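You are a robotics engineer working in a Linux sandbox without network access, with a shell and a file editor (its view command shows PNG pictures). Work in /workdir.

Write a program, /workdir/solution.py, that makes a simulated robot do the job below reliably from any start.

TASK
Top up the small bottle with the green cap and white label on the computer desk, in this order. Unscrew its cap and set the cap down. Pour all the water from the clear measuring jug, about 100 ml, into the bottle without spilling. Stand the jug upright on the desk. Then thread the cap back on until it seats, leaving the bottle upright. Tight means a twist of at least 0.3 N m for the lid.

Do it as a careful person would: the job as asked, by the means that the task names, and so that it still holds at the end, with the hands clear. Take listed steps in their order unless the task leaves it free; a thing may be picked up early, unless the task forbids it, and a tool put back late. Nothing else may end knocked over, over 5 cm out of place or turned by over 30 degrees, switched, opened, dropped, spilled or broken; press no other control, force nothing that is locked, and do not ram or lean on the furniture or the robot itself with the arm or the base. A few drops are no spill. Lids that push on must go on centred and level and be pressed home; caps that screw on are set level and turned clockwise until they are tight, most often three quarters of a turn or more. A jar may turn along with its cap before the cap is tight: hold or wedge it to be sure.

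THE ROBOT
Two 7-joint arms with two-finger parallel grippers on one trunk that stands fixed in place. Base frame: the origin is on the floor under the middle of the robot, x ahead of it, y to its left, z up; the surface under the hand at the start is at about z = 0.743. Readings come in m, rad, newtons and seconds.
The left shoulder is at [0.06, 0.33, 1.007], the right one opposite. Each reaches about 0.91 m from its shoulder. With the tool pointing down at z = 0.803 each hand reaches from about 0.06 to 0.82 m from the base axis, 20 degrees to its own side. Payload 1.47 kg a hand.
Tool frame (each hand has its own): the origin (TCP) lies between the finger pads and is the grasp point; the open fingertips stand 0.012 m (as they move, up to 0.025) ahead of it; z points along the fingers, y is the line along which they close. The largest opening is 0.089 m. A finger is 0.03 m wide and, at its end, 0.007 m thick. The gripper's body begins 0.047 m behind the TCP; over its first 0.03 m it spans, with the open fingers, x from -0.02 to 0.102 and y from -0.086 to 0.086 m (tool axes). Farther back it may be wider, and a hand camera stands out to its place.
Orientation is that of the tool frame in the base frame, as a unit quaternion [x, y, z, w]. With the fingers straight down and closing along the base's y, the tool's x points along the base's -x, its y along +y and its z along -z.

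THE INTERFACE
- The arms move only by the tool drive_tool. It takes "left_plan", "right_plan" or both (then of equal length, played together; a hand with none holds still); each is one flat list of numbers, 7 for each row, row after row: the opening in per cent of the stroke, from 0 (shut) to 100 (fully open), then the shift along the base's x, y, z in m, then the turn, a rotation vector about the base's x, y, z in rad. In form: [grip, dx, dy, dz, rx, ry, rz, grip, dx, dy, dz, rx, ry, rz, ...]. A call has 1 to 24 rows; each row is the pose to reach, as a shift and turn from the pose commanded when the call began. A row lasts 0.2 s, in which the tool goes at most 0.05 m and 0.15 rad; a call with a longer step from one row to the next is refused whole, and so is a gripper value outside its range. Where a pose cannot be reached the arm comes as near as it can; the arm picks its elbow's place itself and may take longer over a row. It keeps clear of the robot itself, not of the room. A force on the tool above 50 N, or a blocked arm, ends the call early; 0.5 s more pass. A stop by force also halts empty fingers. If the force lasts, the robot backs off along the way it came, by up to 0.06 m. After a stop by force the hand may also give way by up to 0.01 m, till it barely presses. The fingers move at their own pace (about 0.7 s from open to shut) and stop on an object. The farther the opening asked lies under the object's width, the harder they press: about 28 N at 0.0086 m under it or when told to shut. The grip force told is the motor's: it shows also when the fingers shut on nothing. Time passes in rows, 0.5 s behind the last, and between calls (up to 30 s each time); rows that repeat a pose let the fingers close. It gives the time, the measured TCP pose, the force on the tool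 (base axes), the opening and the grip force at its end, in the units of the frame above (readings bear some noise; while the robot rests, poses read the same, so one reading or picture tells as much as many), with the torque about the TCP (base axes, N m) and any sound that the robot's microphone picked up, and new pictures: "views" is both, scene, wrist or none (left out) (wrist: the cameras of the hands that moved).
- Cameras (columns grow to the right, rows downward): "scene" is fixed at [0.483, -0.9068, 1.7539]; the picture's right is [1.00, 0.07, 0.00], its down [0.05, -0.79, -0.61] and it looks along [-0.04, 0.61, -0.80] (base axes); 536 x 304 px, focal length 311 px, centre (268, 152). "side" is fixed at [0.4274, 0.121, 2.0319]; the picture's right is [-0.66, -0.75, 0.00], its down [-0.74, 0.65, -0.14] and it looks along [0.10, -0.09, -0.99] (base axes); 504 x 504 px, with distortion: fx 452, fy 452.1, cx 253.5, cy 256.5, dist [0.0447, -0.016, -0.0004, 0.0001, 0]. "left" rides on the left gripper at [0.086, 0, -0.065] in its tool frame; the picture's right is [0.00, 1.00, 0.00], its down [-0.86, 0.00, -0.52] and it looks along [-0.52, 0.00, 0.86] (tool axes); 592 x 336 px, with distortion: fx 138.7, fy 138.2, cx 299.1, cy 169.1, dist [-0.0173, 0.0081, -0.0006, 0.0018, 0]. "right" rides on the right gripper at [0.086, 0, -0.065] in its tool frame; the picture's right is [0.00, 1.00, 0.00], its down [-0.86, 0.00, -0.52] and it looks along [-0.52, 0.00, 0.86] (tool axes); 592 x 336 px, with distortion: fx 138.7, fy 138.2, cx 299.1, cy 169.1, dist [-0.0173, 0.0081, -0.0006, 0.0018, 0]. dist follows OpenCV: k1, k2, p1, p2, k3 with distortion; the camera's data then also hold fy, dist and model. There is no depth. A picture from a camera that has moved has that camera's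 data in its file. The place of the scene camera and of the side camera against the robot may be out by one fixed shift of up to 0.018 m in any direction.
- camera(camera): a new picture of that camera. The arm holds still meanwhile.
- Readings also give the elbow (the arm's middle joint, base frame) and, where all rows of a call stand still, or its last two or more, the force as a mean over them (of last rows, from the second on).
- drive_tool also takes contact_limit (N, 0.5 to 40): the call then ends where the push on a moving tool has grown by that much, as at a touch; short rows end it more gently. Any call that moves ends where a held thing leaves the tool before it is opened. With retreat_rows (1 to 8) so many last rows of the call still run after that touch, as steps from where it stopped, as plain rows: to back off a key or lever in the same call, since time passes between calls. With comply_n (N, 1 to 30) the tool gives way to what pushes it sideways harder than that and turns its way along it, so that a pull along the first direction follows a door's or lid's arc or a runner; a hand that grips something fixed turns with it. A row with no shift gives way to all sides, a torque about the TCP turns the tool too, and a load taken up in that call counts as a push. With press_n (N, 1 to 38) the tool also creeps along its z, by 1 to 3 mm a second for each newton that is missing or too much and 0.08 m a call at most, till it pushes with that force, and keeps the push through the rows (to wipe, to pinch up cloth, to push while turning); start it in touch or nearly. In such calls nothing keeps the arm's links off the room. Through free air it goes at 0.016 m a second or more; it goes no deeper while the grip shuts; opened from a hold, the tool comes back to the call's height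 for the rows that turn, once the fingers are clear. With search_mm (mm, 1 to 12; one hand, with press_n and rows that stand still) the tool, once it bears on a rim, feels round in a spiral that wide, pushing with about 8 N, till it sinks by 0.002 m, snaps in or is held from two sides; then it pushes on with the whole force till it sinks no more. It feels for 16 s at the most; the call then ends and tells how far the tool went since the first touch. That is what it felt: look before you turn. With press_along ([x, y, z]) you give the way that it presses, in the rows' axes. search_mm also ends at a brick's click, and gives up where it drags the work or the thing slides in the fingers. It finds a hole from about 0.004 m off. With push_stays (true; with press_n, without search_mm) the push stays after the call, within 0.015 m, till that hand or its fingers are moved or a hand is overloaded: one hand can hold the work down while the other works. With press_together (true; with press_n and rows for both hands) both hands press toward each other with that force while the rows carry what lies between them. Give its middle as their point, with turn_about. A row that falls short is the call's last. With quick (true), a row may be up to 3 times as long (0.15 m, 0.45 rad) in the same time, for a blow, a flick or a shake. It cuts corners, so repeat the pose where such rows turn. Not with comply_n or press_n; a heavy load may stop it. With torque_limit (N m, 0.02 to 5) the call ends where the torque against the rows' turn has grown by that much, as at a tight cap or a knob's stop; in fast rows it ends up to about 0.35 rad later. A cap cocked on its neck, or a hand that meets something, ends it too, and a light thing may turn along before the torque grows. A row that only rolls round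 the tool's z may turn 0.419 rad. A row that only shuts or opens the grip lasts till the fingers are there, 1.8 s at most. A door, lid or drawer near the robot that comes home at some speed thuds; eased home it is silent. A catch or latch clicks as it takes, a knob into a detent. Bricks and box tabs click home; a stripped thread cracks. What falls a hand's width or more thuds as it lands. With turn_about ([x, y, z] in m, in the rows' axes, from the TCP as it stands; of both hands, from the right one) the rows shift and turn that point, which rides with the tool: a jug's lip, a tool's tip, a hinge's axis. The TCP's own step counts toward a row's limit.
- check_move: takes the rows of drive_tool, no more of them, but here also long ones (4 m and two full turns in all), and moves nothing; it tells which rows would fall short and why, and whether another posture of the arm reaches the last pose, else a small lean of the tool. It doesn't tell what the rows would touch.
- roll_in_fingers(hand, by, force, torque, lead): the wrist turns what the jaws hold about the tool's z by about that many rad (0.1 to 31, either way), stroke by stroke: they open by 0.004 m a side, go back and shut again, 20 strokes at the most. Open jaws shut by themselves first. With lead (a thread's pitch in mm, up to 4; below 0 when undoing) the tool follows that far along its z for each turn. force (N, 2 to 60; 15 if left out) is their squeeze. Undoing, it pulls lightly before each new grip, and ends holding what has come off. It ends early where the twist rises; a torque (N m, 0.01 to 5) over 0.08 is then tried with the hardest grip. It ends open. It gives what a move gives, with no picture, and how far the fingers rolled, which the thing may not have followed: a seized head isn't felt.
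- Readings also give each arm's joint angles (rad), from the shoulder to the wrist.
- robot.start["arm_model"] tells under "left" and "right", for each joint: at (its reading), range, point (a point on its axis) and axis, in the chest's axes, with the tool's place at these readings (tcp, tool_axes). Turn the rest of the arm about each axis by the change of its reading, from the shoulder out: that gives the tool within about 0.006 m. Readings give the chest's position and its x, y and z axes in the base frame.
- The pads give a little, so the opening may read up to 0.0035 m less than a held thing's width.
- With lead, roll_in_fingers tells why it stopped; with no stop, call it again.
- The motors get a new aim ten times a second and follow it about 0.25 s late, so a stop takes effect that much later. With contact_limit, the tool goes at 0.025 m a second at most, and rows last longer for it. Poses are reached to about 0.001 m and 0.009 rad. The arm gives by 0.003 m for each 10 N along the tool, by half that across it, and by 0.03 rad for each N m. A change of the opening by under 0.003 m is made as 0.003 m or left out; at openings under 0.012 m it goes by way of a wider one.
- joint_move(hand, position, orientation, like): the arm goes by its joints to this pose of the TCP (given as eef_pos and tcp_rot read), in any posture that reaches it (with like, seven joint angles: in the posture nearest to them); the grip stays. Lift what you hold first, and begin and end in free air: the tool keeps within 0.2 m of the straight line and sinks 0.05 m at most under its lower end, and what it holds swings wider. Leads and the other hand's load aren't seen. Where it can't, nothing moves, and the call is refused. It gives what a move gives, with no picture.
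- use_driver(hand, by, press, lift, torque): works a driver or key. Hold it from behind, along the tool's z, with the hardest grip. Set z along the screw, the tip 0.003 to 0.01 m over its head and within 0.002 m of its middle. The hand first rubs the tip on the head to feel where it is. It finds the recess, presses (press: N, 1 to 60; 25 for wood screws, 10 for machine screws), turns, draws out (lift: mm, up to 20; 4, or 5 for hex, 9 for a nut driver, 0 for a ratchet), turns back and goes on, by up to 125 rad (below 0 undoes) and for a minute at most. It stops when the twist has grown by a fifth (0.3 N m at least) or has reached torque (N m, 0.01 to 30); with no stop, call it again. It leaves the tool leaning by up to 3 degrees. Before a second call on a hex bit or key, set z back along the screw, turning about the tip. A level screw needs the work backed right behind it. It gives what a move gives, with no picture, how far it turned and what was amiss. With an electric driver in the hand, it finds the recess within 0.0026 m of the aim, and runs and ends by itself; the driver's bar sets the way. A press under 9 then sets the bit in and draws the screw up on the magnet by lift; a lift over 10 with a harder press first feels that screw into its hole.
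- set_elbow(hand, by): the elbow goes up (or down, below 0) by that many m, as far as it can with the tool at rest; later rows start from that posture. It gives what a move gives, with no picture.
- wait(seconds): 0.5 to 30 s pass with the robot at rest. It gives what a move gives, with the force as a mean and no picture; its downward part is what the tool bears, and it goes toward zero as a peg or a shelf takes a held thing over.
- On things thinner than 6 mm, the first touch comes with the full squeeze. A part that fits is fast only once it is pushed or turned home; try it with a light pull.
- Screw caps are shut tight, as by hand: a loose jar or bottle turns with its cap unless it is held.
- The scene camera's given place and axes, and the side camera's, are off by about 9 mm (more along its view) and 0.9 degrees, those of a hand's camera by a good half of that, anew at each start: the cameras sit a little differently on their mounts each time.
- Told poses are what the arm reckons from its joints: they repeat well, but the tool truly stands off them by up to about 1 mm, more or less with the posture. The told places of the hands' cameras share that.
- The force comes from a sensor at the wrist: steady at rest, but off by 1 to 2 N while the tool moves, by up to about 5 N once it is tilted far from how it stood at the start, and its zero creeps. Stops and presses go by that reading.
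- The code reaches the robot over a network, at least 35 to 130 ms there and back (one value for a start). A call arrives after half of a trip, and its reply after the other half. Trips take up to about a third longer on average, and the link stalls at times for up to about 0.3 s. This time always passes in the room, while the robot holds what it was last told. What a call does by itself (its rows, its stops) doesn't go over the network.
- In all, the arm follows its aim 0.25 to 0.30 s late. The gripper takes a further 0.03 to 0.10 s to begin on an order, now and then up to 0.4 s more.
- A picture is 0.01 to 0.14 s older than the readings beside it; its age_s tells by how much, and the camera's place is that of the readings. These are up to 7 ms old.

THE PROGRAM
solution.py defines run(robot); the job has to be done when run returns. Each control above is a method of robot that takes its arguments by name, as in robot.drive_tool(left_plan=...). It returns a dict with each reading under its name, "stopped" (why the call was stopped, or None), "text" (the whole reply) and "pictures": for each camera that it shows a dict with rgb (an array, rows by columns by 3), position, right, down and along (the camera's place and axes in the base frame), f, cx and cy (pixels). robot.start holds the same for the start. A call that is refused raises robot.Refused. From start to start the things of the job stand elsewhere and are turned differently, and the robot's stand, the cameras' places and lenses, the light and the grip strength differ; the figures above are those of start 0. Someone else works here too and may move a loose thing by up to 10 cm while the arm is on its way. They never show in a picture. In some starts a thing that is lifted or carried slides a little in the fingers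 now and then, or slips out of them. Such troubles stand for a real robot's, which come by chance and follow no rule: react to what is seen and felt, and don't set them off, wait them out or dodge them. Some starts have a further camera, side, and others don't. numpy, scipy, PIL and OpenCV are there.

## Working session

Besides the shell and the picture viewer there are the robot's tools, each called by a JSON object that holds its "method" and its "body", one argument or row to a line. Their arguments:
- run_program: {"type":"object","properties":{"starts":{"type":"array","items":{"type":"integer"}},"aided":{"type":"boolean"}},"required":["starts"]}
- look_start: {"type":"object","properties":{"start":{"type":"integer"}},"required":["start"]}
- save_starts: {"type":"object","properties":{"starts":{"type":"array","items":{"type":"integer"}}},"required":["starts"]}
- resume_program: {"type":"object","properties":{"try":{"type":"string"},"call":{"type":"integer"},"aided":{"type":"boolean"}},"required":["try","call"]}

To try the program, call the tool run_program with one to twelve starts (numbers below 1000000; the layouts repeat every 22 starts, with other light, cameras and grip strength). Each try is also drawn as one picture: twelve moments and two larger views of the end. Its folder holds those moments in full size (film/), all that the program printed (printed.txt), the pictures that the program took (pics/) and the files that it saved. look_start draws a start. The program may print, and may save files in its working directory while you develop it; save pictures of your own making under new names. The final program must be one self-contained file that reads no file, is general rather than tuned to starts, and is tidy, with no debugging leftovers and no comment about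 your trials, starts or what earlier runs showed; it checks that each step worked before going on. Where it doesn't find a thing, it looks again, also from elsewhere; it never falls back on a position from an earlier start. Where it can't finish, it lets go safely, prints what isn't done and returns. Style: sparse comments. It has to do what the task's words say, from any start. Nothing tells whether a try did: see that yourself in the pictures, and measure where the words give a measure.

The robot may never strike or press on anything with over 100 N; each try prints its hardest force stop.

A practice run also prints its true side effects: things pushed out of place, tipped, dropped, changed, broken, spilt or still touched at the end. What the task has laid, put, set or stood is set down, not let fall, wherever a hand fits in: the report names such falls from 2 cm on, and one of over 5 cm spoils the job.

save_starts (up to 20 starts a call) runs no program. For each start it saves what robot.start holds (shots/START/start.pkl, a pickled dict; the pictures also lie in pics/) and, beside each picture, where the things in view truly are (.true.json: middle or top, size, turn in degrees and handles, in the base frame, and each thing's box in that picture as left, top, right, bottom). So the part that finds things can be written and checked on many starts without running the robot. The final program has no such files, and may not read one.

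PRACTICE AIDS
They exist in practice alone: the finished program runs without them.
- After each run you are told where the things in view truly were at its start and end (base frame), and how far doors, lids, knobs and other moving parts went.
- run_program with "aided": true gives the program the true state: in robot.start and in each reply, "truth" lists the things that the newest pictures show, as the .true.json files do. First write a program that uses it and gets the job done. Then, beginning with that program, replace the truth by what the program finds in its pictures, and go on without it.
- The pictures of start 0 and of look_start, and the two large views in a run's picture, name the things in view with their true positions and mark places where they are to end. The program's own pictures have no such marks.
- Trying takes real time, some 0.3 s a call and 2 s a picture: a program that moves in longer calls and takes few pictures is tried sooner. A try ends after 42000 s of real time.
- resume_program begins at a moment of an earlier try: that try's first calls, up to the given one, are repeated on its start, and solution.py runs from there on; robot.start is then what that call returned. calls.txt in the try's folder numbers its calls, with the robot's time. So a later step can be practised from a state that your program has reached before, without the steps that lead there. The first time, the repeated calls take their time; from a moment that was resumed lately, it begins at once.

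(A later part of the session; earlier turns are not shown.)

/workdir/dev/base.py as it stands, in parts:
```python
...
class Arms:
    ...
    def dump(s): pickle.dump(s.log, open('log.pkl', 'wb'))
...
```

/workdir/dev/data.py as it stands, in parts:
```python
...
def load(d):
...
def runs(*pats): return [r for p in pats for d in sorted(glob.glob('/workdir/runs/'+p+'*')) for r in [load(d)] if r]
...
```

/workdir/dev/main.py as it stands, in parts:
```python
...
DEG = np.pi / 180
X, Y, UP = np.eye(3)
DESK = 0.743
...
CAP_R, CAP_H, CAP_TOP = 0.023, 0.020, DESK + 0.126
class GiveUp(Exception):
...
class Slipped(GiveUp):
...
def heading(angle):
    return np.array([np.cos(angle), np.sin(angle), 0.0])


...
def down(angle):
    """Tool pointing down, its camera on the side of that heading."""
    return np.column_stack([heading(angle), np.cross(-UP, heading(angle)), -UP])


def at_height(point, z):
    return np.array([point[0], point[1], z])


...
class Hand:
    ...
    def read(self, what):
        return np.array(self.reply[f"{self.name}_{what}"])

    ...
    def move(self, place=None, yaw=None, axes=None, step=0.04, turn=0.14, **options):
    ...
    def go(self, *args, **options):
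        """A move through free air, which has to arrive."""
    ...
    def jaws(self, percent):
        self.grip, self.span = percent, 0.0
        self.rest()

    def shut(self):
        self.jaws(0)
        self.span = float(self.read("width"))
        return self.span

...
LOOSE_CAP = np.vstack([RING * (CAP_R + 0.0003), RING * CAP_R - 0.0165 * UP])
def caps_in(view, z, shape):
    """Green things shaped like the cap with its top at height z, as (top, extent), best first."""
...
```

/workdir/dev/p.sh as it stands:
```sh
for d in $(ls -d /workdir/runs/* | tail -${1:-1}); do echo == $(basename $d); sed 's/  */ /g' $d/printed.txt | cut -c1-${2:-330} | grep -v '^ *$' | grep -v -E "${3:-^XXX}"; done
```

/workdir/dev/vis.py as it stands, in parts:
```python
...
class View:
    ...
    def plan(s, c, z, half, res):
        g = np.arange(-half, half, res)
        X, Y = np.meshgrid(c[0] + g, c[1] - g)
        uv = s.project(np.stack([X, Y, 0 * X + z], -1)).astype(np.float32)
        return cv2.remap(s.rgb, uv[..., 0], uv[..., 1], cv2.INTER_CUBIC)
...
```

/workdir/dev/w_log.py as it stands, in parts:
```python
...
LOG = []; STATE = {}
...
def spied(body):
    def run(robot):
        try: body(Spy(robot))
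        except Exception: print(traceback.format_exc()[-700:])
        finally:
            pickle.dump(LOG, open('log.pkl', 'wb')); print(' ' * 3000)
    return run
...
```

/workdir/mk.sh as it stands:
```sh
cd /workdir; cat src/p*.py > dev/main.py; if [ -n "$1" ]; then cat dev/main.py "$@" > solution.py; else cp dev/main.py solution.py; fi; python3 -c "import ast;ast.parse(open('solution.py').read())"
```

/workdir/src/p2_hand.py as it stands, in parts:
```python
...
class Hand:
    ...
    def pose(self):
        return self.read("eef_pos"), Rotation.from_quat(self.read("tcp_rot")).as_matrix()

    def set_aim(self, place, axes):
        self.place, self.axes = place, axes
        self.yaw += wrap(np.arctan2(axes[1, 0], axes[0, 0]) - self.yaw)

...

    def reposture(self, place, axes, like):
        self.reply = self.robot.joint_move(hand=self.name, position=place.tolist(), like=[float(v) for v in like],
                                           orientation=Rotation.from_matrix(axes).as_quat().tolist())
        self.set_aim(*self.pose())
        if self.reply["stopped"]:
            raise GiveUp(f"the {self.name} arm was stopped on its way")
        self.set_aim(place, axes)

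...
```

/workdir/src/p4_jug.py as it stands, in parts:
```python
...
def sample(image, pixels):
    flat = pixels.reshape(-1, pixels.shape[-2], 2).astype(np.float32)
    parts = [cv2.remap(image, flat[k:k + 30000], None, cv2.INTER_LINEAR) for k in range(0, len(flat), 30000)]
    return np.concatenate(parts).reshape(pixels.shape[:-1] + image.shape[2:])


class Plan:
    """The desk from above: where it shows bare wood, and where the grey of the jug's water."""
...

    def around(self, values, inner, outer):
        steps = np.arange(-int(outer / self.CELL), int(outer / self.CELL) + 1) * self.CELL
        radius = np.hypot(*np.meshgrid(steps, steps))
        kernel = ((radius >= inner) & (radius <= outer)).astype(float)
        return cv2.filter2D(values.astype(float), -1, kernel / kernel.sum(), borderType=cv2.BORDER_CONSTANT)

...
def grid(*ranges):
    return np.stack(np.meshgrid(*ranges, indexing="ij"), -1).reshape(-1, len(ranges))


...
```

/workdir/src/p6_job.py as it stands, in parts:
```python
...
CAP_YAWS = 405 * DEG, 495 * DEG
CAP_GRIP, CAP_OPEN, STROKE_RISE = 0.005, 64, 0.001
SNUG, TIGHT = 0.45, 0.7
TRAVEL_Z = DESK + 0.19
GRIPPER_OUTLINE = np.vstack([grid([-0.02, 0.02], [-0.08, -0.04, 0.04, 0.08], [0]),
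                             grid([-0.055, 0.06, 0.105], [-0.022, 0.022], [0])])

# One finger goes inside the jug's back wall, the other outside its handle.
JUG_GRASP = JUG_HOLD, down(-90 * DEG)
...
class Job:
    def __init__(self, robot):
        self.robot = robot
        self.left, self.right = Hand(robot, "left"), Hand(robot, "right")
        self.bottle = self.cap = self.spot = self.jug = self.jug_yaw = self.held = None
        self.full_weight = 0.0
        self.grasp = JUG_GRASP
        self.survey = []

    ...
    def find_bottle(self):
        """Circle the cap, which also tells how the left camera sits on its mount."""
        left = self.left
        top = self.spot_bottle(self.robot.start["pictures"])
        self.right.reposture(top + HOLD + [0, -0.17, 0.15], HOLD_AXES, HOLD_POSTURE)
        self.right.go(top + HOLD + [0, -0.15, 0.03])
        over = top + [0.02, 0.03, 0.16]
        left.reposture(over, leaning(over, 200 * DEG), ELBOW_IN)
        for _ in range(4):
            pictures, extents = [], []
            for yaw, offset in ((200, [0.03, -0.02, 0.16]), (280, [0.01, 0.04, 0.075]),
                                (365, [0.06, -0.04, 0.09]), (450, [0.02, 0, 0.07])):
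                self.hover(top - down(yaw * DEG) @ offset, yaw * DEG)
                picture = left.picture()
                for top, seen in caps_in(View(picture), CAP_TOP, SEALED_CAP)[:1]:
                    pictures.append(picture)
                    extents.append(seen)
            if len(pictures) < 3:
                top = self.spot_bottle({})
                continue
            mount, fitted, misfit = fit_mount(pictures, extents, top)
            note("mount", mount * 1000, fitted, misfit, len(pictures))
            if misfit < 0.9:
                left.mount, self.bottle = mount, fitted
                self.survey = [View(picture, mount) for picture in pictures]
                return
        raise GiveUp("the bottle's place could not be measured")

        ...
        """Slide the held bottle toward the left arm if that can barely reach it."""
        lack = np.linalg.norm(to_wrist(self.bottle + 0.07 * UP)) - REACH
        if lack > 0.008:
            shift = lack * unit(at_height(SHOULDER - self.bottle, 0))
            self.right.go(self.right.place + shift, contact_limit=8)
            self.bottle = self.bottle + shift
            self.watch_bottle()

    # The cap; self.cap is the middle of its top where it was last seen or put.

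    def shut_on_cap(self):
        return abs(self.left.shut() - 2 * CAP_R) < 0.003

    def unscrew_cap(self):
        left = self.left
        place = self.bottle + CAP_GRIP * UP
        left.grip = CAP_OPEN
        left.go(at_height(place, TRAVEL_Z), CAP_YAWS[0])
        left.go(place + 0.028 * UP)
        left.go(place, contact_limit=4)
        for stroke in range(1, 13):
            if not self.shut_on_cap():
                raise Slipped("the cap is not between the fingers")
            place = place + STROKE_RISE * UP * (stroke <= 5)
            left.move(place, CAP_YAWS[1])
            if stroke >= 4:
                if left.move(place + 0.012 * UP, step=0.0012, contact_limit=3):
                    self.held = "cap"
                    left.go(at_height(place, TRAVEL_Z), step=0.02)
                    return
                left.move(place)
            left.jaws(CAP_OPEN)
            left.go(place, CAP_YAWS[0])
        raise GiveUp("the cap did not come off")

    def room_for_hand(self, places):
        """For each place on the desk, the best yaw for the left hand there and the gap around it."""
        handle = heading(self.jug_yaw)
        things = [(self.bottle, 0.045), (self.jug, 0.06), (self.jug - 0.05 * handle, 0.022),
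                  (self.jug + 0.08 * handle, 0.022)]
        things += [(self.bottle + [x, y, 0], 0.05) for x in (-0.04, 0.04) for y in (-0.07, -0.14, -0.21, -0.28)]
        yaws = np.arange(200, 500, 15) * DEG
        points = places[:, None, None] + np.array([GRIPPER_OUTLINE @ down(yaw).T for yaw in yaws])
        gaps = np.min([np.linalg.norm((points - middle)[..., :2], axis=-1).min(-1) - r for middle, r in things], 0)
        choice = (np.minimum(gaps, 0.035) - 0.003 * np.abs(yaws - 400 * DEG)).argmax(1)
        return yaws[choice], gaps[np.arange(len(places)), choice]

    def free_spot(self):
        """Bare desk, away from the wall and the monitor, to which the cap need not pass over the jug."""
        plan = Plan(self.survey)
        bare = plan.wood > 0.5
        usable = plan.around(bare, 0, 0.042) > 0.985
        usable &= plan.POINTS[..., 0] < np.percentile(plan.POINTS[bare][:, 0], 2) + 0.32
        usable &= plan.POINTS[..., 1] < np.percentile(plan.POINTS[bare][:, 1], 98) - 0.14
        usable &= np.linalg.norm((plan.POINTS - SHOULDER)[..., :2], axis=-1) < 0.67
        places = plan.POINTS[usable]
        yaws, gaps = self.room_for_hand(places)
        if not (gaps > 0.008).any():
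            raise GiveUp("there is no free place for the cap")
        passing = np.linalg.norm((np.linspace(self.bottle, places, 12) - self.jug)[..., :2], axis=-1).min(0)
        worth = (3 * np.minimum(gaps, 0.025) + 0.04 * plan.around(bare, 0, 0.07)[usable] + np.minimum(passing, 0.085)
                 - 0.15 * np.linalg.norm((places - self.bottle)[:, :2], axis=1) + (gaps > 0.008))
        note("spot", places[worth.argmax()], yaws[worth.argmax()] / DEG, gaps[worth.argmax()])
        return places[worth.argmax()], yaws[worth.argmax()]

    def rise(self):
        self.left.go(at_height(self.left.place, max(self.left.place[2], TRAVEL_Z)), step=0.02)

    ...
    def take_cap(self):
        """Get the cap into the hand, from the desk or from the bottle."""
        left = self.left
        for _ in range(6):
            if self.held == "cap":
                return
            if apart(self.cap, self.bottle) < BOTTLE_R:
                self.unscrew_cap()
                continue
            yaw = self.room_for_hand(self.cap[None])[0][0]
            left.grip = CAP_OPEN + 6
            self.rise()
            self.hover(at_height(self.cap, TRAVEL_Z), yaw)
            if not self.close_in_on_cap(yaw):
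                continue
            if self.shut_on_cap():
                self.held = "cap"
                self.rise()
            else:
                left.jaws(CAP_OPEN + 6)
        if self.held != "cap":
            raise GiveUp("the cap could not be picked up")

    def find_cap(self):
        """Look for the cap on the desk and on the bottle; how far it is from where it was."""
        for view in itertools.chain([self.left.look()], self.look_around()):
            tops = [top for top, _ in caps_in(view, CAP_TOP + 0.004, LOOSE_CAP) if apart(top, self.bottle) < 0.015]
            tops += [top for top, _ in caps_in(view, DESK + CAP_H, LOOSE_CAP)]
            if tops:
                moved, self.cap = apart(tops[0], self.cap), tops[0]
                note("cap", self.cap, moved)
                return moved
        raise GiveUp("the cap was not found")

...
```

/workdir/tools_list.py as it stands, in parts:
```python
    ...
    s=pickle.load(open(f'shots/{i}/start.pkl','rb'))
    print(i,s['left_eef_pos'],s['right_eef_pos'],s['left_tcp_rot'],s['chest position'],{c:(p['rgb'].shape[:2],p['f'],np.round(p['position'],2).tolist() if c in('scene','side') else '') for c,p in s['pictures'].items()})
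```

```bash
cd /workdir; sh dev/p.sh 1 200 swing
```

```text
== 026_start12
trial 0.005 0
 shut None z 878.6 yaw 405 0.0447 Fz 0.2 Mz 0.0 [0.482, -0.124, 0.863] -86.0 0 0.805 -85.0
 turn False z 878.7 yaw 408 0.0447 Fz 0.1 Mz -0.04 [0.481, -0.124, 0.863] -83.0 0 0.805 -84.0
 pull False z 879.9 yaw 408 0.0447 Fz -0.3 Mz -0.01 [0.481, -0.124, 0.864] -83.0 0 0.805 -84.0
 turn True z 879.5 yaw 428 0.0447 Fz -0.3 Mz -0.01 [0.481, -0.124, 0.863] -63.0 0 0.805 -84.0
 pull True z 891.8 yaw 428 0.0447 Fz -0.1 Mz -0.01 [0.481, -0.123, 0.876] -63.0 0 0.805 -84.0
 dropped None z 888.2 yaw 428 0.0571 Fz 0.5 Mz -0.01 [0.481, -0.123, 0.863] -63.0 0 0.805 -84.0
trial 0.001 0
 shut None z 874.0 yaw 405 0.0451 Fz -0.1 Mz -0.01 [0.482, -0.124, 0.863] -63.0 0 0.805 -84.0
 turn False z 873.9 yaw 406 0.0451 Fz 0.0 Mz -0.09 [0.482, -0.124, 0.863] -62.0 0 0.805 -83.0
 pull False z 875.1 yaw 406 0.0451 Fz -0.1 Mz 0.0 [0.482, -0.123, 0.864] -62.0 0 0.806 -84.0
 turn True z 875.0 yaw 426 0.0451 Fz 0.3 Mz 0.0 [0.481, -0.124, 0.864] -42.0 0 0.806 -84.0
 pull True z 886.7 yaw 426 0.0451 Fz 0.4 Mz -0.01 [0.481, -0.123, 0.876] -42.0 0 0.806 -84.0
 dropped None z 893.8 yaw 426 0.0571 Fz 0.0 Mz 0.0 [0.481, -0.123, 0.864] -41.0 0 0.806 -84.0
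trial 0.001 1
 shut None z 874.0 yaw 405 0.0456 Fz 0.6 Mz -0.01 [0.482, -0.123, 0.864] -41.0 0 0.806 -84.0
 pull False z 874.9 yaw 405 0.0456 Fz -0.5 Mz 0.01 [0.481, -0.123, 0.865] -41.0 0 0.807 -84.0
 turn False z 874.7 yaw 406 0.0456 Fz -0.4 Mz 0.01 [0.481, -0.124, 0.865] -41.0 0 0.807 -83.0
 pull False z 876.1 yaw 406 0.0456 Fz 0.2 Mz 0.0 [0.482, -0.124, 0.866] -41.0 0 0.807 -83.0
 turn True z 875.6 yaw 426 0.0456 Fz 0.0 Mz -0.01 [0.481, -0.124, 0.866] -21.0 0 0.808 -83.0
 pull True z 887.1 yaw 426 0.0456 Fz 0.2 Mz 0.0 [0.481, -0.124, 0.877] -21.0 0 0.808 -83.0
 dropped None z 903.5 yaw 426 0.0571 Fz 0.2 Mz -0.01 [0.481, -0.124, 0.866] -20.0 0 0.808 -83.0
trial 0.005 1
 shut None z 877.0 yaw 405 0.0456 Fz 0.3 Mz 0.0 [0.482, -0.124, 0.866] -20.0 0 0.808 -83.0
 pull False z 878.4 yaw 405 0.0456 Fz 0.1 Mz -0.01 [0.482, -0.124, 0.867] -20.0 0 0.808 -83.0
 turn True z 878.0 yaw 425 0.0456 Fz 0.0 Mz -0.01 [0.481, -0.124, 0.867] 0.0 0 0.808 -83.0
 pull True z 890.3 yaw 425 0.0456 Fz 0.1 Mz 0.0 [0.482, -0.124, 0.879] 0.0 0 0.808 -83.0
 dropped None z 887.5 yaw 425 0.0571 Fz 0.3 Mz 0.0 [0.482, -0.124, 0.866] 0.0 0 0.808 -83.0
trial 0.005 0
 shut None z 877.6 yaw 405 0.0451 Fz 0.3 Mz 0.0 [0.482, -0.124, 0.866] 0.0 0 0.808 -83.0
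 turn False z 877.6 yaw 406 0.0451 Fz 0.4 Mz -0.04 [0.481, -0.124, 0.866] 1.0 0 0.808 -82.0
 pull False z 879.2 yaw 406 0.0451 Fz 0.2 Mz -0.01 [0.481, -0.124, 0.868] 1.0 0 0.809 -82.0
 turn True z 878.7 yaw 426 0.0451 Fz 0.4 Mz 0.0 [0.481, -0.124, 0.867] 21.0 0 0.809 -82.0
 pull True z 891.3 yaw 426 0.0451 Fz 0.2 Mz -0.01 [0.481, -0.124, 0.88] 21.0 0 0.809 -82.0
 dropped None z 897.4 yaw 426 0.0571 Fz 0.0 Mz -0.01 [0.483, -0.123, 0.873] 21.0 13 0.809 -82.0
trial 0.005 1
 shut None z 877.5 yaw 405 0.0464 Fz 0.3 Mz -0.01 [0.482, -0.123, 0.871] 21.0 9 0.809 -82.0
 pull True z 889.4 yaw 405 0.0464 Fz 0.2 Mz -0.01 [0.482, -0.123, 0.883] 21.0 9 0.809 -82.0
 dropped None z 912.7 yaw 405 0.0567 Fz -0.2 Mz -0.01 [0.574, -0.1, 0.753] -105.0 1 0.809 -82.0
trial 0.005 1
 shut None z 877.7 yaw 405 0.0397 Fz 0.3 Mz 0.02 [0.575, -0.101, 0.753] -105.0 0 0.809 -82.0
 pull False z 878.3 yaw 405 0.0397 Fz 0.1 Mz 0.01 [0.575, -0.101, 0.753] -105.0 0 0.81 -82.0
 turn False z 878.2 yaw 407 0.0397 Fz 0.1 Mz 0.26 [0.575, -0.101, 0.753] -105.0 0 0.81 -82.0
 pull False z 879.3 yaw 407 0.0397 Fz -0.5 Mz 0.14 [0.575, -0.101, 0.753] -105.0 0 0.811 -82.0
 turn False z 879.2 yaw 412 0.0389 Fz 0.0 Mz 0.01 [0.575, -0.101, 0.753] -105.0 0 0.811 -81.0
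 pull False z 880.4 yaw 412 0.0389 Fz -0.7 Mz 0.06 [0.575, -0.101, 0.753] -105.0 0 0.812 -81.0
 turn False z 880.0 yaw 413 0.0389 Fz 0.0 Mz 0.13 [0.575, -0.101, 0.753] -105.0 0 0.811 -81.0
 pull False z 880.8 yaw 413 0.0389 Fz -0.6 Mz 0.02 [0.575, -0.101, 0.753] -105.0 0 0.812 -81.0
 turn False z 880.6 yaw 414 0.0389 Fz -0.1 Mz -0.02 [0.575, -0.101, 0.753] -105.0 0 0.812 -80.0
 pull False z 881.7 yaw 414 0.0389 Fz -0.7 Mz -0.02 [0.575, -0.101, 0.753] -105.0 0 0.813 -80.0
 turn False z 881.7 yaw 415 0.0389 Fz 0.1 Mz 0.04 [0.575, -0.101, 0.753] -105.0 0 0.813 -80.0
 dropped None z 881.7 yaw 415 0.0571 Fz 0.4 Mz 0.0 [0.575, -0.101, 0.753] -105.0 0 0.813 -80.0
trial 0.005 1
 shut None z 878.5 yaw 405 0.0399 Fz 1.2 Mz 0.11 [0.575, -0.101, 0.753] -105.0 0 0.813 -80.0
 pull False z 879.5 yaw 405 0.0399 Fz -0.5 Mz 0.01 [0.575, -0.101, 0.753] -105.0 0 0.814 -80.0
 turn False z 879.4 yaw 407 0.0399 Fz 0.1 Mz 0.27 [0.575, -0.101, 0.753] -105.0 0 0.814 -79.0
 pull False z 880.3 yaw 407 0.0399 Fz -0.6 Mz 0.13 [0.575, -0.101, 0.753] -105.0 0 0.815 -80.0
 turn False z 880.2 yaw 409 0.0397 Fz -0.2 Mz 0.29 [0.575, -0.101, 0.753] -105.0 0 0.814 -79.0
 pull False z 881.3 yaw 409 0.0397 Fz -1.2 Mz 0.07 [0.575, -0.101, 0.753] -105.0 0 0.816 -79.0
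 turn False z 881.2 yaw 411 0.0397 Fz -0.1 Mz 0.35 [0.575, -0.101, 0.753] -105.0 0 0.815 -79.0
 pull False z 882.4 yaw 411 0.0397 Fz -0.8 Mz 0.08 [0.575, -0.101, 0.753] -105.0 0 0.816 -80.0
 turn False z 882.4 yaw 414 0.0393 Fz 0.3 Mz -0.01 [0.575, -0.101, 0.753] -105.0 0 0.816 -79.0
 pull False z 883.1 yaw 414 0.0393 Fz -0.5 Mz 0.0 [0.575, -0.101, 0.753] -105.0 0 0.817 -79.0
 turn False z 882.9 yaw 416 0.0389 Fz -0.6 Mz 0.19 [0.575, -0.101, 0.753] -105.0 0 0.817 -78.0
 dropped None z 883.0 yaw 416 0.0571 Fz 0.2 Mz -0.01 [0.575, -0.101, 0.753] -105.0 0 0.817 -78.0
```

```bash
cd /workdir; python3 - <<'E'
import pickle
L=pickle.load(open('/workdir/runs/026_start12/log.pkl','rb'))
print([l['reply']['right_eef_pos'][2] for l in L if 'reply' in l][::8])
p='src/p6_job.py'; s=open(p).read()
a=s.index('    def unscrew_cap(self):'); b=s.index('    def free_spot')
s=s[:a]+'''    def unscrew_cap(self):
        left, sealed = self.left, self.sealed
        place = self.bottle + (CAP_GRIP + (0 if sealed else THREAD)) * UP
        left.grip = CAP_OPEN
        left.go(at_height(place, TRAVEL_Z), CAP_YAWS[0])
        left.go(place + 0.028 * UP)
        left.go(place, contact_limit=4)
        for stroke in range(1, 11):
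            if not self.shut_on_cap():
                raise Slipped("the cap is not between the fingers")
            if self.sealed:
                place = place + THREAD / STROKES * UP
                left.move(place, CAP_YAWS[1])
                self.sealed = stroke < STROKES
            else:
                # A cap caught in the start of the thread comes free only if it is pulled as it turns.
                left.move(place + 0.002 * UP)
                left.move(yaw=CAP_YAWS[1], turn=0.05, torque_limit=SNUG)
            if not self.sealed and left.move(left.place + 0.012 * UP, step=0.0012, contact_limit=3):
                self.held = "cap"
                if stroke > STROKES or not sealed:
                    self.let_bottle_settle()
                self.rise()
                return
            left.jaws(CAP_OPEN)
            left.go(place, CAP_YAWS[0])
        raise GiveUp("the cap did not come off")

    def room_for_hand(self, places, plan):
        """For each place on the desk, the best yaw for the left hand there and the gap around it."""
        handle = heading(self.jug_yaw)
        things = [(self.bottle, 0.045), (self.jug, 0.06), (self.jug - 0.05 * handle, 0.022),
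                  (self.jug + 0.08 * handle, 0.022)]
        things += [(self.bottle + [x, y, 0], 0.05) for x in (-0.04, 0.04) for y in (-0.07, -0.14, -0.21, -0.28)]
        yaws = np.arange(200, 500, 15) * DEG
        body, tips = (places[:, None, None] + np.array([part @ down(yaw).T for yaw in yaws])
                      for part in (GRIPPER_OUTLINE, FINGERTIPS))
        gaps = np.min([np.linalg.norm((body - middle)[..., :2], axis=-1).min(-1) - r for middle, r in things], 0)
        choice = (np.minimum(gaps, 0.035) + 0.06 * plan.wood_at(tips).mean(-1)
                  - 0.003 * np.abs(yaws - 400 * DEG)).argmax(1)
        return yaws[choice], gaps[np.arange(len(places)), choice]

'''+s[b:]
s=s.replace('self.room_for_hand(places)','self.room_for_hand(places, plan)').replace('self.room_for_hand(self.cap[None])','self.room_for_hand(self.cap[None], Plan(self.survey))')
s=s.replace('CAP_GRIP, CAP_OPEN, STROKE_RISE = 0.005, 64, 0.001','CAP_GRIP, CAP_OPEN, THREAD, STROKES = 0.005, 64, 0.004, 4')
s=s.replace('''                             grid([-0.055, 0.06, 0.105], [-0.022, 0.022], [0])])
''','''                             grid([-0.055, 0.06, 0.105], [-0.022, 0.022], [0])])
FINGERTIPS = grid([-0.018, 0, 0.018], [-0.045, -0.035, 0.035, 0.045], [0])
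''')
s=s.replace('caps_in(view, CAP_TOP + 0.004, LOOSE_CAP)','caps_in(view, CAP_TOP + THREAD, LOOSE_CAP)')
s=s.replace('        self.full_weight = 0.0\n','        self.sealed, self.full_weight = True, 0.0\n')
s=s.replace('''    # The cap; self.cap is''','''    def let_bottle_settle(self):
        """Pulling on its cap draws the bottle up between the fingers."""
        self.right.jaws(74)
        self.right.shut()

    # The cap; self.cap is''')
open(p,'w').write(s)
p='src/p4_jug.py'; s=open(p).read()
s=s.replace('''    def around(self, values''','''    def wood_at(self, points):
        return sample(self.wood, (points - self.POINTS[0, 0])[..., 1::-1] / self.CELL)

    def around(self, values''')
open(p,'w').write(s)
E
ls -la runs/024*/log.pkl; cat dev/data.py
```

```text
[0.8157, 0.8164, 0.8172, 0.8185, 0.8193, 0.8194, 0.8203, 0.8207, 0.8241, 0.8254]
-rw-r--r-- 1 agent agent 22975026 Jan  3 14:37 runs/024_start0/log.pkl
-rw-r--r-- 1 agent agent 12725656 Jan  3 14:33 runs/024_start12/log.pkl
-rw-r--r-- 1 agent agent 30409474 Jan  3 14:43 runs/024_start15/log.pkl
from main import *
import pickle, glob
from sheet import sheet
np.set_printoptions(precision=1, suppress=True, linewidth=200)
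def load(d):
    log=pickle.load(open(d+'/log.pkl','rb'));m=[l['note'][1]/1000 for l in log if l.get('note',[0])[0]=='mount']
    if not m: return None
    T={};V=[]
    for l in log:
        if 'call' not in l: continue
        T.update({t['name']:t for t in l['reply'].get('truth') or []})
        if l['call']=='camera':
            c=l['args']['camera'];V.append(dict(tag=l['tag'],cam=c,pic=l['reply']['pictures'][c],view=View(l['reply']['pictures'][c],m[-1] if c=='left' else np.zeros(6)),T=dict(T),n=l['n']))
    r=dict(name=d.split('/')[-1],V=V,mount=m[-1],log=log)
    if 'measuring jug' in T:
        t=T['measuring jug'];r['y']=t['yaw']*DEG;r['j']=at_height(np.array(t['centre'])-heading(r['y'])*.0147,DESK)
    return r
def runs(*pats): return [r for p in pats for d in sorted(glob.glob('/workdir/runs/'+p+'*')) for r in [load(d)] if r]
def views(r,*tags): return [v['view'] for v in r['V'] if v['tag'] in tags and v['cam']=='left']
def patch(v,o,a,b,ra,rb,res=.0005):
    A,B=np.meshgrid(np.arange(*ra,res),np.arange(rb[1],rb[0],-res))
    uv=v.project(o+A[...,None]*a+B[...,None]*b).astype(np.float32)
    return cv2.remap(v.rgb,uv[...,0],uv[...,1],cv2.INTER_CUBIC).astype(np.float32)
def show(im,gain=2.): return np.clip((im-np.median(im))*gain+110,0,255).astype(np.uint8)[...,::-1].copy()
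```

```bash
cd /workdir; python3 - <<'E'
p='src/p6_job.py'; s=open(p).read()
a=s.index('    def let_bottle_settle'); b=s.index('    # The cap; self.cap is')
s=s[:a]+s[b:]
s=s.replace('''                if stroke > STROKES or not sealed:
                    self.let_bottle_settle()
''','')
s=s.replace('''        left, sealed = self.left, self.sealed
        place = self.bottle + (CAP_GRIP + (0 if sealed else THREAD)) * UP''','''        left = self.left
        place = self.bottle + (CAP_GRIP + (0 if self.sealed else THREAD)) * UP''')
s=s.replace('''            left.jaws(CAP_OPEN)
            left.go(place, CAP_YAWS[0])
        raise GiveUp("the cap did not come off")''','''            left.jaws(CAP_OPEN)
            if not self.sealed:
                self.right.return_to_aim(left.reply)
            left.go(place, CAP_YAWS[0])
        raise GiveUp("the cap did not come off")''')
open(p,'w').write(s)
p='src/p2_hand.py'; s=open(p).read()
s=s.replace('''    def reposture(self''','''    def return_to_aim(self, reply):
        """A stop of the other hand leaves this one where it was pulled to."""
        place, axes, self.reply = self.place, self.axes, reply
        self.set_aim(*self.pose())
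        self.move(place, axes=axes)

    def reposture(self''')
open(p,'w').write(s)
p='dev/w_log.py'; s=open(p).read()
s=s.replace("pickle.dump(LOG, open('log.pkl', 'wb'))","pickle.dump(LOG, open('log.pkl', 'wb'))")
open(p,'w').write(s)
E
sh mk.sh; cd dev; cat > t42.py <<'E'
from data import *
class R: pass
for r in runs('024_start0','024_start15','022_start7'):
    V=[v['view'] for v in r['V'] if v['cam']=='left' and v['tag'] in('find the bottle','find the jug')]
    plan=Plan(V); N={l['note'][0]:l['note'] for l in r['log'] if 'note' in l}
    j=Job.__new__(Job); j.bottle=N['mount'][2]; j.jug=N['jug'][1]; j.jug_yaw=N['jug'][2]*DEG; j.survey=V
    import main; main.note=lambda *a:None
    sp,y=j.free_spot(); print(r['name'],sp*1000,y/DEG,'was',N['spot'][1]*1000,N['spot'][2])
    if r['name'].endswith('t0'):
        for c in ([.60,-.02],[.595,.05],[.66,.115],[.70,.112],[.45,-.15]):
            p=np.array([[c[0],c[1],DESK+CAP_H]]); y,g=j.room_for_hand(p,plan); print('  ',c,y/DEG,g*1000,plan.wood_at(p[:,None,None]+(FINGERTIPS@down(y[0]).T)[None]).mean())
        cv2.imwrite('/workdir/view/a.png',cv2.resize((plan.wood[::-1,::-1]*255).astype(np.uint8),None,fx=2,fy=2))
E
python3 t42.py
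```

```text
024_start0 [564.  -4. 743.] 395.0 was [568.  -4. 743.] 395.0
   [0.6, -0.02] [350.] [44.1] 0.8264978970160204
   [0.595, 0.05] [335.] [31.5] 0.8526785533226948
   [0.66, 0.115] [305.] [40.] 0.7691774844047806
   [0.7, 0.112] [455.] [51.4] 0.9585644100457996
   [0.45, -0.15] [455.] [-36.6] 0.8869933827136925
024_start15 [500. 152. 743.] 410.0 was [500. 152. 743.] 410.0
022_start70 [680. 176. 743.] 455.0 was [680. 176. 743.] 395.0
022_start71 [692. 184. 743.] 455.0 was [692. 184. 743.] 395.0
022_start72 [572.  92. 743.] 380.0 was [584. 148. 743.] 365.0
022_start73 [688. 132. 743.] 455.0 was [688. 132. 743.] 395.0
022_start74 [552.  24. 743.] 410.0 was [552.  24. 743.] 410.0
022_start75 [524.  16. 743.] 380.0 was [524.  16. 743.] 380.0
022_start77 [532. -28. 743.] 425.0 was [536. -40. 743.] 380.0
022_start78 [604. -60. 743.] 335.0 was [604. -60. 743.] 335.0
```

```bash
cd /workdir; sed -i 's/0.06 \* plan.wood_at(tips).mean(-1)/0.06 * (plan.wood_at(tips) > 0.5).mean(-1)/' src/p6_job.py; sh mk.sh; cd dev; python3 t42.py
```

```text
024_start0 [564.  -4. 743.] 395.0 was [568.  -4. 743.] 395.0
   [0.6, -0.02] [350.] [44.1] 0.8264978970160204
   [0.595, 0.05] [335.] [31.5] 0.8526785533226948
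   [0.66, 0.115] [470.] [27.9] 0.8629420837865674
   [0.7, 0.112] [440.] [54.2] 0.944508881722886
   [0.45, -0.15] [455.] [-36.6] 0.8869933827136925
024_start15 [500. 152. 743.] 410.0 was [500. 152. 743.] 410.0
022_start70 [680. 176. 743.] 440.0 was [680. 176. 743.] 395.0
022_start71 [692. 184. 743.] 455.0 was [692. 184. 743.] 395.0
022_start72 [572.  92. 743.] 380.0 was [584. 148. 743.] 365.0
022_start73 [688. 132. 743.] 455.0 was [688. 132. 743.] 395.0
022_start74 [552.  24. 743.] 410.0 was [552.  24. 743.] 410.0
022_start75 [524.  16. 743.] 380.0 was [524.  16. 743.] 380.0
022_start77 [532. -28. 743.] 425.0 was [536. -40. 743.] 380.0
022_start78 [604. -60. 743.] 335.0 was [604. -60. 743.] 335.0
```

View /workdir/view/a.png

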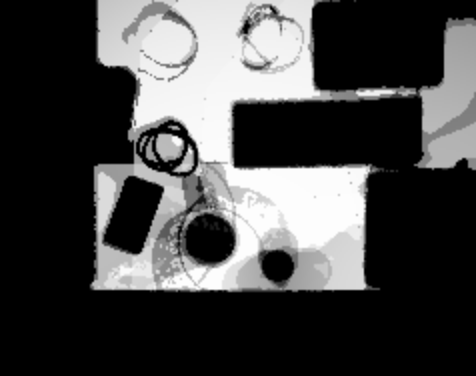

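```bash
cd /workdir
sed -i "s/pickle.dump(LOG, open('log.pkl', 'wb'))/pickle.dump([dict(l, reply={k: v for k, v in l['reply'].items() if k != 'pictures' or l['n'] < 200}) if 'reply' in l else l for l in LOG], open('log.pkl', 'wb'))/" dev/w_log.py; sh mk.sh dev/w_log.py dev/w_trouble.py
```

```text
(no output)
```

{"method": "run_program", "body": {
  "starts": [12,5,1,19,8,2],
  "aided": true
}}

```text
start 12: the program ran to its end; ended at 338 s after 212 calls; force stops 0; side effects: none; picture: runs/027_start12/film.png
truly, at the start (base frame, m): vitamin bottle middle [0.482, -0.124, 0.804], turned -85.0 degrees; measuring jug middle [0.548, 0.071, 0.815], turned 124.0 degrees; desk top top [0.72, -0.14, 0.743], turned 0.0 degrees; lid middle [0.482, -0.124, 0.859], turned -85.0 degrees; laptop lid middle [0.535, -0.345, 0.761], turned to -0.0 degrees (shut 0.0, open 112.0); laptop middle [0.538, -0.345, 0.749], turned -91.0 degrees; power bank middle [0.57, 0.28, 0.75], turned 70.0 degrees
truly, at the end (base frame, m): vitamin bottle middle [0.482, -0.124, 0.804], turned -84.0 degrees; measuring jug middle [0.548, 0.072, 0.815], turned 121.0 degrees; desk top top [0.72, -0.14, 0.743], turned 0.0 degrees; lid middle [0.482, -0.124, 0.859], turned 93.0 degrees; laptop lid middle [0.535, -0.345, 0.761], turned to -0.0 degrees (shut 0.0, open 112.0); laptop middle [0.538, -0.345, 0.749], turned -91.0 degrees; display cable plug middle [0.664, -0.367, 0.75], turned -91.0 degrees; computer number pad 0 key middle [0.712, -0.212, 0.76], slid to -0.0 (shut 0.0, open 0.003); computer number pad 3 key middle [0.734, -0.254, 0.76], slid to -0.0 (shut 0.0, open 0.003); computer number pad 2 key middle [0.733, -0.233, 0.76], slid to -0.0 (shut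 0.0, open 0.003); computer number pad 1 key middle [0.733, -0.212, 0.76], slid to -0.0 (shut 0.0, open 0.003); computer number pad 6 key middle [0.755, -0.254, 0.76], slid to -0.0 (shut 0.0, open 0.003); computer number pad 5 key middle [0.754, -0.233, 0.76], slid to -0.0 (shut 0.0, open 0.003); computer number pad 4 key middle [0.754, -0.212, 0.76], slid to -0.0 (shut 0.0, open 0.003); computer enter key middle [0.732, -0.145, 0.76], slid to -0.0 (shut 0.0, open 0.003); microphone lead plug middle [0.605, -0.525, 0.75], turned -91.0 degrees
truly, parts that move: laptop lid turns from 0 (shut) to 112 (open) degrees: -0 at the start, -0 to -0 on the way, -0 at the end; computer number pad 0 key slides from 0 (shut) to 3 (open) mm: -0 at the start, -0 to -0 on the way, -0 at the end; computer number pad 3 key slides from 0 (shut) to 3 (open) mm: -0 at the start, -0 to -0 on the way, -0 at the end; computer number pad 2 key slides from 0 (shut) to 3 (open) mm: -0 at the start, -0 to -0 on the way, -0 at the end; computer number pad 1 key slides from 0 (shut) to 3 (open) mm: -0 at the start, -0 to -0 on the way, -0 at the end; computer number pad 6 key slides from 0 (shut) to 3 (open) mm: -0 at the start, -0 to -0 on the way, -0 at the end; computer number pad 5 key slides from 0 (shut) to 3 (open) mm: -0 at the start, -0 to -0 on the way, -0 at the end; computer number pad 4 key slides from 0 (shut) to 3 (open) mm: -0 at the start, -0 to -0 on the way, -0 at the end

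start 5: the program ran to its end; ended at 302 s after 184 calls; force stops 0; side effects: none; picture: runs/027_start5/film.png
truly, at the start (base frame, m): vitamin bottle middle [0.488, -0.039, 0.804], turned -39.0 degrees; measuring jug middle [0.488, 0.139, 0.815], turned 74.0 degrees; desk top top [0.67, -0.09, 0.743], turned 0.0 degrees; lid middle [0.488, -0.039, 0.859], turned -39.0 degrees; laptop lid middle [0.485, -0.295, 0.761], turned to -0.0 degrees (shut 0.0, open 112.0); laptop middle [0.488, -0.295, 0.749], turned -91.0 degrees
truly, at the end (base frame, m): vitamin bottle middle [0.489, -0.04, 0.804], turned -45.0 degrees; measuring jug middle [0.489, 0.14, 0.815], turned 73.0 degrees; desk top top [0.67, -0.09, 0.743], turned 0.0 degrees; lid middle [0.489, -0.04, 0.859], turned 60.0 degrees; laptop lid middle [0.485, -0.295, 0.761], turned to -0.0 degrees (shut 0.0, open 112.0); laptop middle [0.488, -0.295, 0.749], turned -91.0 degrees; computer number pad 0 key middle [0.662, -0.162, 0.76], slid to -0.0 (shut 0.0, open 0.003); display cable plug middle [0.614, -0.317, 0.75], turned -91.0 degrees; computer number pad 2 key middle [0.683, -0.183, 0.76], slid to -0.0 (shut 0.0, open 0.003); computer number pad 3 key middle [0.684, -0.204, 0.76], slid to -0.0 (shut 0.0, open 0.003); computer number pad 1 key middle [0.683, -0.162, 0.76], slid to -0.0 (shut 0.0, open 0.003); computer enter key middle [0.682, -0.095, 0.76], slid to -0.0 (shut 0.0, open 0.003); computer number pad 5 key middle [0.704, -0.183, 0.76], slid to -0.0 (shut 0.0, open 0.003); computer number pad 6 key middle [0.705, -0.204, 0.76], slid to -0.0 (shut 0.0, open 0.003); computer number pad 4 key middle [0.704, -0.162, 0.76], slid to -0.0 (shut 0.0, open 0.003);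 computer l key middle [0.681, -0.057, 0.76], slid to -0.0 (shut 0.0, open 0.003)
truly, parts that move: laptop lid turns from 0 (shut) to 112 (open) degrees: -0 at the start, -0 to -0 on the way, -0 at the end; computer number pad 0 key slides from 0 (shut) to 3 (open) mm: -0 at the start, -0 to -0 on the way, -0 at the end; computer number pad 3 key slides from 0 (shut) to 3 (open) mm: -0 at the start, -0 to -0 on the way, -0 at the end; computer number pad 2 key slides from 0 (shut) to 3 (open) mm: -0 at the start, -0 to -0 on the way, -0 at the end; computer number pad 1 key slides from 0 (shut) to 3 (open) mm: -0 at the start, -0 to -0 on the way, -0 at the end; computer number pad 6 key slides from 0 (shut) to 3 (open) mm: -0 at the start, -0 to -0 on the way, -0 at the end; computer number pad 5 key slides from 0 (shut) to 3 (open) mm: -0 at the start, -0 to -0 on the way, -0 at the end; computer number pad 4 key slides from 0 (shut) to 3 (open) mm: -0 at the start, -0 to -0 on the way, -0 at the end

start 1: the program ran to its end; ended at 436 s after 284 calls; force stops 0; side effects: none; picture: runs/027_start1/film.png
truly, at the start (base frame, m): vitamin bottle middle [0.569, -0.161, 0.804], turned -40.0 degrees; measuring jug middle [0.479, 0.047, 0.815], turned 98.0 degrees; desk top top [0.72, -0.19, 0.743], turned 0.0 degrees; lid middle [0.569, -0.161, 0.859], turned -40.0 degrees; laptop lid middle [0.535, -0.395, 0.761], turned to -0.0 degrees (shut 0.0, open 112.0); laptop middle [0.538, -0.395, 0.749], turned -91.0 degrees; power bank middle [0.57, 0.23, 0.75], turned 70.0 degrees
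truly, at the end (base frame, m): vitamin bottle middle [0.546, -0.139, 0.804], turned -40.0 degrees; measuring jug middle [0.478, 0.038, 0.815], turned 100.0 degrees; desk top top [0.72, -0.19, 0.743], turned 0.0 degrees; laptop lid middle [0.535, -0.395, 0.761], turned to -0.0 degrees (shut 0.0, open 112.0); laptop middle [0.538, -0.395, 0.749], turned -91.0 degrees; computer number pad 0 key middle [0.712, -0.262, 0.76], slid to -0.0 (shut 0.0, open 0.003); display cable plug middle [0.664, -0.417, 0.75], turned -91.0 degrees; computer number pad 2 key middle [0.733, -0.283, 0.76], slid to -0.0 (shut 0.0, open 0.003); computer number pad 3 key middle [0.734, -0.304, 0.76], slid to -0.0 (shut 0.0, open 0.003); computer number pad 1 key middle [0.733, -0.262, 0.76], slid to -0.0 (shut 0.0, open 0.003); computer enter key middle [0.732, -0.195, 0.76], slid to -0.0 (shut 0.0, open 0.003); computer number pad 5 key middle [0.754, -0.283, 0.76], slid to -0.0 (shut 0.0, open 0.003); computer number pad 6 key middle [0.755, -0.304, 0.76], slid to -0.0 (shut 0.0, open 0.003); computer number pad 4 key middle [0.754, -0.262, 0.76], slid to -0.0 (shut 0.0, open 0.003); computer l key middle [0.731, -0.157, 0.76], slid to -0.0 (shut 0.0, open 0.003); computer number pad 8 key middle [0.775, -0.282, 0.76], slid to -0.0 (shut 0.0, open 0.003)
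truly, parts that move: laptop lid turns from 0 (shut) to 112 (open) degrees: -0 at the start, -0 to -0 on the way, -0 at the end; computer number pad 0 key slides from 0 (shut) to 3 (open) mm: -0 at the start, -0 to -0 on the way, -0 at the end; computer number pad 3 key slides from 0 (shut) to 3 (open) mm: -0 at the start, -0 to -0 on the way, -0 at the end; computer number pad 2 key slides from 0 (shut) to 3 (open) mm: -0 at the start, -0 to -0 on the way, -0 at the end; computer number pad 1 key slides from 0 (shut) to 3 (open) mm: -0 at the start, -0 to -0 on the way, -0 at the end; computer number pad 6 key slides from 0 (shut) to 3 (open) mm: -0 at the start, -0 to -0 on the way, -0 at the end; computer number pad 5 key slides from 0 (shut) to 3 (open) mm: -0 at the start, -0 to -0 on the way, -0 at the end; computer number pad 4 key slides from 0 (shut) to 3 (open) mm: -0 at the start, -0 to -0 on the way, -0 at the end

start 19: the program ran to its end; ended at 301 s after 191 calls; force stops 0; side effects: none; picture: runs/027_start19/film.png
truly, at the start (base frame, m): vitamin bottle middle [0.641, -0.02, 0.804], turned 18.0 degrees; measuring jug middle [0.585, 0.129, 0.815], turned 93.0 degrees; desk top top [0.82, -0.09, 0.743], turned 0.0 degrees; lid middle [0.641, -0.02, 0.859], turned 18.0 degrees
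truly, at the end (base frame, m): vitamin bottle middle [0.64, -0.02, 0.804], turned 17.0 degrees; measuring jug middle [0.585, 0.129, 0.815], turned 92.0 degrees; desk top top [0.82, -0.09, 0.743], turned 0.0 degrees; laptop lid middle [0.635, -0.295, 0.761], turned to -0.0 degrees (shut 0.0, open 112.0); laptop middle [0.638, -0.295, 0.749], turned -91.0 degrees; computer number pad 0 key middle [0.812, -0.162, 0.76], slid to -0.0 (shut 0.0, open 0.003); computer number pad 1 key middle [0.833, -0.162, 0.76], slid to -0.0 (shut 0.0, open 0.003); computer number pad 2 key middle [0.833, -0.183, 0.76], slid to -0.0 (shut 0.0, open 0.003); computer number pad 3 key middle [0.834, -0.204, 0.76], slid to -0.0 (shut 0.0, open 0.003); display cable plug middle [0.764, -0.317, 0.75], turned -91.0 degrees; computer enter key middle [0.832, -0.095, 0.76], slid to -0.0 (shut 0.0, open 0.003); computer number pad 4 key middle [0.854, -0.162, 0.76], slid to -0.0 (shut 0.0, open 0.003); computer number pad 5 key middle [0.854, -0.183, 0.76], slid to -0.0 (shut 0.0, open 0.003); computer number pad 6 key middle [0.855, -0.204, 0.76], slid to -0.0 (shut 0.0, open 0.003); computer l key middle [0.831, -0.057, 0.76], slid to -0.0 (shut 0.0, open 0.003); computer m key middle [0.81, -0.023, 0.76], slid to -0.0 (shut 0.0, open 0.003)
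truly, parts that move: laptop lid turns from 0 (shut) to 112 (open) degrees: -0 at the start, -0 to -0 on the way, -0 at the end; computer number pad 0 key slides from 0 (shut) to 3 (open) mm: -0 at the start, -0 to -0 on the way, -0 at the end; computer number pad 3 key slides from 0 (shut) to 3 (open) mm: -0 at the start, -0 to -0 on the way, -0 at the end; computer number pad 2 key slides from 0 (shut) to 3 (open) mm: -0 at the start, -0 to -0 on the way, -0 at the end; computer number pad 1 key slides from 0 (shut) to 3 (open) mm: -0 at the start, -0 to -0 on the way, -0 at the end; computer number pad 6 key slides from 0 (shut) to 3 (open) mm: -0 at the start, -0 to -0 on the way, -0 at the end; computer number pad 5 key slides from 0 (shut) to 3 (open) mm: -0 at the start, -0 to -0 on the way, -0 at the end; computer number pad 4 key slides from 0 (shut) to 3 (open) mm: -0 at the start, -0 to -0 on the way, -0 at the end

start 8: the program ran to its end; ended at 312 s after 187 calls; force stops 0; side effects: none; picture: runs/027_start8/film.png
truly, at the start (base frame, m): vitamin bottle middle [0.403, 0.017, 0.804], turned -102.0 degrees; measuring jug middle [0.453, 0.144, 0.815], turned -7.0 degrees; desk top top [0.67, -0.09, 0.743], turned 0.0 degrees; lid middle [0.403, 0.017, 0.859], turned -102.0 degrees
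truly, at the end (base frame, m): vitamin bottle middle [0.403, 0.016, 0.804], turned -104.0 degrees; measuring jug middle [0.455, 0.143, 0.815], turned -7.0 degrees; desk top top [0.67, -0.09, 0.743], turned 0.0 degrees; lid middle [0.403, 0.016, 0.859], turned -87.0 degrees; laptop lid middle [0.485, -0.295, 0.761], turned to -0.0 degrees (shut 0.0, open 112.0); laptop middle [0.488, -0.295, 0.749], turned -91.0 degrees; computer number pad 0 key middle [0.662, -0.162, 0.76], slid to -0.0 (shut 0.0, open 0.003); computer m key middle [0.66, -0.023, 0.76], slid to -0.0 (shut 0.0, open 0.003); computer space key middle [0.635, 0.024, 0.76], slid to -0.0 (shut 0.0, open 0.003); computer number pad 1 key middle [0.683, -0.162, 0.76], slid to -0.0 (shut 0.0, open 0.003); computer enter key middle [0.682, -0.095, 0.76], slid to -0.0 (shut 0.0, open 0.003); display cable plug middle [0.614, -0.317, 0.75], turned -91.0 degrees; computer number pad 2 key middle [0.683, -0.183, 0.76], slid to -0.0 (shut 0.0, open 0.003); computer n key middle [0.659, -0.003, 0.76], slid to -0.0 (shut 0.0, open 0.003); computer l key middle [0.681, -0.057, 0.76], slid to -0.0 (shut 0.0, open 0.003); computer number pad 3 key middle [0.684, -0.204, 0.76], slid to -0.0 (shut 0.0, open 0.003)
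truly, parts that move: laptop lid turns from 0 (shut) to 112 (open) degrees: -0 at the start, -0 to -0 on the way, -0 at the end; computer number pad 0 key slides from 0 (shut) to 3 (open) mm: -0 at the start, -0 to -0 on the way, -0 at the end; computer number pad 1 key slides from 0 (shut) to 3 (open) mm: -0 at the start, -0 to -0 on the way, -0 at the end; computer number pad 2 key slides from 0 (shut) to 3 (open) mm: -0 at the start, -0 to -0 on the way, -0 at the end; computer number pad 3 key slides from 0 (shut) to 3 (open) mm: -0 at the start, -0 to -0 on the way, -0 at the end; computer enter key slides from 0 (shut) to 3 (open) mm: -0 at the start, -0 to -0 on the way, -0 at the end; computer m key slides from 0 (shut) to 3 (open) mm: -0 at the start, -0 to -0 on the way, -0 at the end; computer space key slides from 0 (shut) to 3 (open) mm: -0 at the start, -0 to -0 on the way, -0 at the end

start 2: the program ran to its end; ended at 355 s after 225 calls; force stops 0; side effects: none; picture: runs/027_start2/film.png
truly, at the start (base frame, m): vitamin bottle middle [0.408, -0.005, 0.804], turned -175.0 degrees; measuring jug middle [0.406, 0.13, 0.815], turned 180.0 degrees; desk top top [0.62, -0.09, 0.743], turned 0.0 degrees; lid middle [0.408, -0.005, 0.859], turned -175.0 degrees; power bank middle [0.47, 0.33, 0.75], turned 70.0 degrees; computer z key middle [0.607, 0.097, 0.76], slid to -0.0 (shut 0.0, open 0.003); computer space key middle [0.585, 0.024, 0.76], slid to -0.0 (shut 0.0, open 0.003); computer x key middle [0.608, 0.077, 0.76], slid to -0.0 (shut 0.0, open 0.003); computer c key middle [0.608, 0.057, 0.76], slid to -0.0 (shut 0.0, open 0.003); computer v key middle [0.608, 0.037, 0.76], slid to -0.0 (shut 0.0, open 0.003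); computer a key middle [0.628, 0.103, 0.76], slid to -0.0 (shut 0.0, open 0.003); computer s key middle [0.629, 0.083, 0.76], slid to -0.0 (shut 0.0, open 0.003); computer b key middle [0.609, 0.017, 0.76], slid to -0.0 (shut 0.0, open 0.003); computer d key middle [0.629, 0.063, 0.76], slid to -0.0 (shut 0.0, open 0.003); computer f key middle [0.629, 0.043, 0.76], slid to -0.0 (shut 0.0, open 0.003); computer n key middle [0.609, -0.003, 0.76], slid to -0.0 (shut 0.0, open 0.003)
truly, at the end (base frame, m): vitamin bottle middle [0.409, -0.005, 0.804], turned -176.0 degrees; measuring jug middle [0.406, 0.13, 0.815], turned -180.0 degrees; desk top top [0.62, -0.09, 0.743], turned 0.0 degrees; lid middle [0.409, -0.005, 0.859], turned -64.0 degrees; laptop lid middle [0.435, -0.295, 0.761], turned to -0.0 degrees (shut 0.0, open 112.0); laptop middle [0.438, -0.295, 0.749], turned -91.0 degrees; computer number pad 0 key middle [0.612, -0.162, 0.76], slid to -0.0 (shut 0.0, open 0.003); computer number pad 1 key middle [0.633, -0.162, 0.76], slid to -0.0 (shut 0.0, open 0.003); computer number pad 2 key middle [0.633, -0.183, 0.76], slid to -0.0 (shut 0.0, open 0.003); display cable plug middle [0.564, -0.317, 0.75], turned -91.0 degrees; computer number pad 3 key middle [0.634, -0.204, 0.76], slid to -0.0 (shut 0.0, open 0.003); computer enter key middle [0.632, -0.095, 0.76], slid to -0.0 (shut 0.0, open 0.003); computer m key middle [0.61, -0.023, 0.76], slid to -0.0 (shut 0.0, open 0.003); computer l key middle [0.631, -0.057, 0.76], slid to -0.0 (shut 0.0, open 0.003); computer number pad 4 key middle [0.654, -0.162, 0.76], slid to -0.0 (shut 0.0, open 0.003); computer keyboard middle [0.628, -0.05, 0.75], turned -89.0 degrees
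truly, parts that move: computer z key slides from 0 (shut) to 3 (open) mm: -0 at the start, -0 to -0 on the way, -0 at the end; computer space key slides from 0 (shut) to 3 (open) mm: -0 at the start, -0 to -0 on the way, -0 at the end; computer x key slides from 0 (shut) to 3 (open) mm: -0 at the start, -0 to -0 on the way, -0 at the end; computer c key slides from 0 (shut) to 3 (open) mm: -0 at the start, -0 to -0 on the way, -0 at the end; computer v key slides from 0 (shut) to 3 (open) mm: -0 at the start, -0 to -0 on the way, -0 at the end; computer a key slides from 0 (shut) to 3 (open) mm: -0 at the start, -0 to -0 on the way, -0 at the end; computer s key slides from 0 (shut) to 3 (open) mm: -0 at the start, -0 to -0 on the way, -0 at the end; computer b key slides from 0 (shut) to 3 (open) mm: -0 at the start, -0 to -0 on the way, -0 at the end
```

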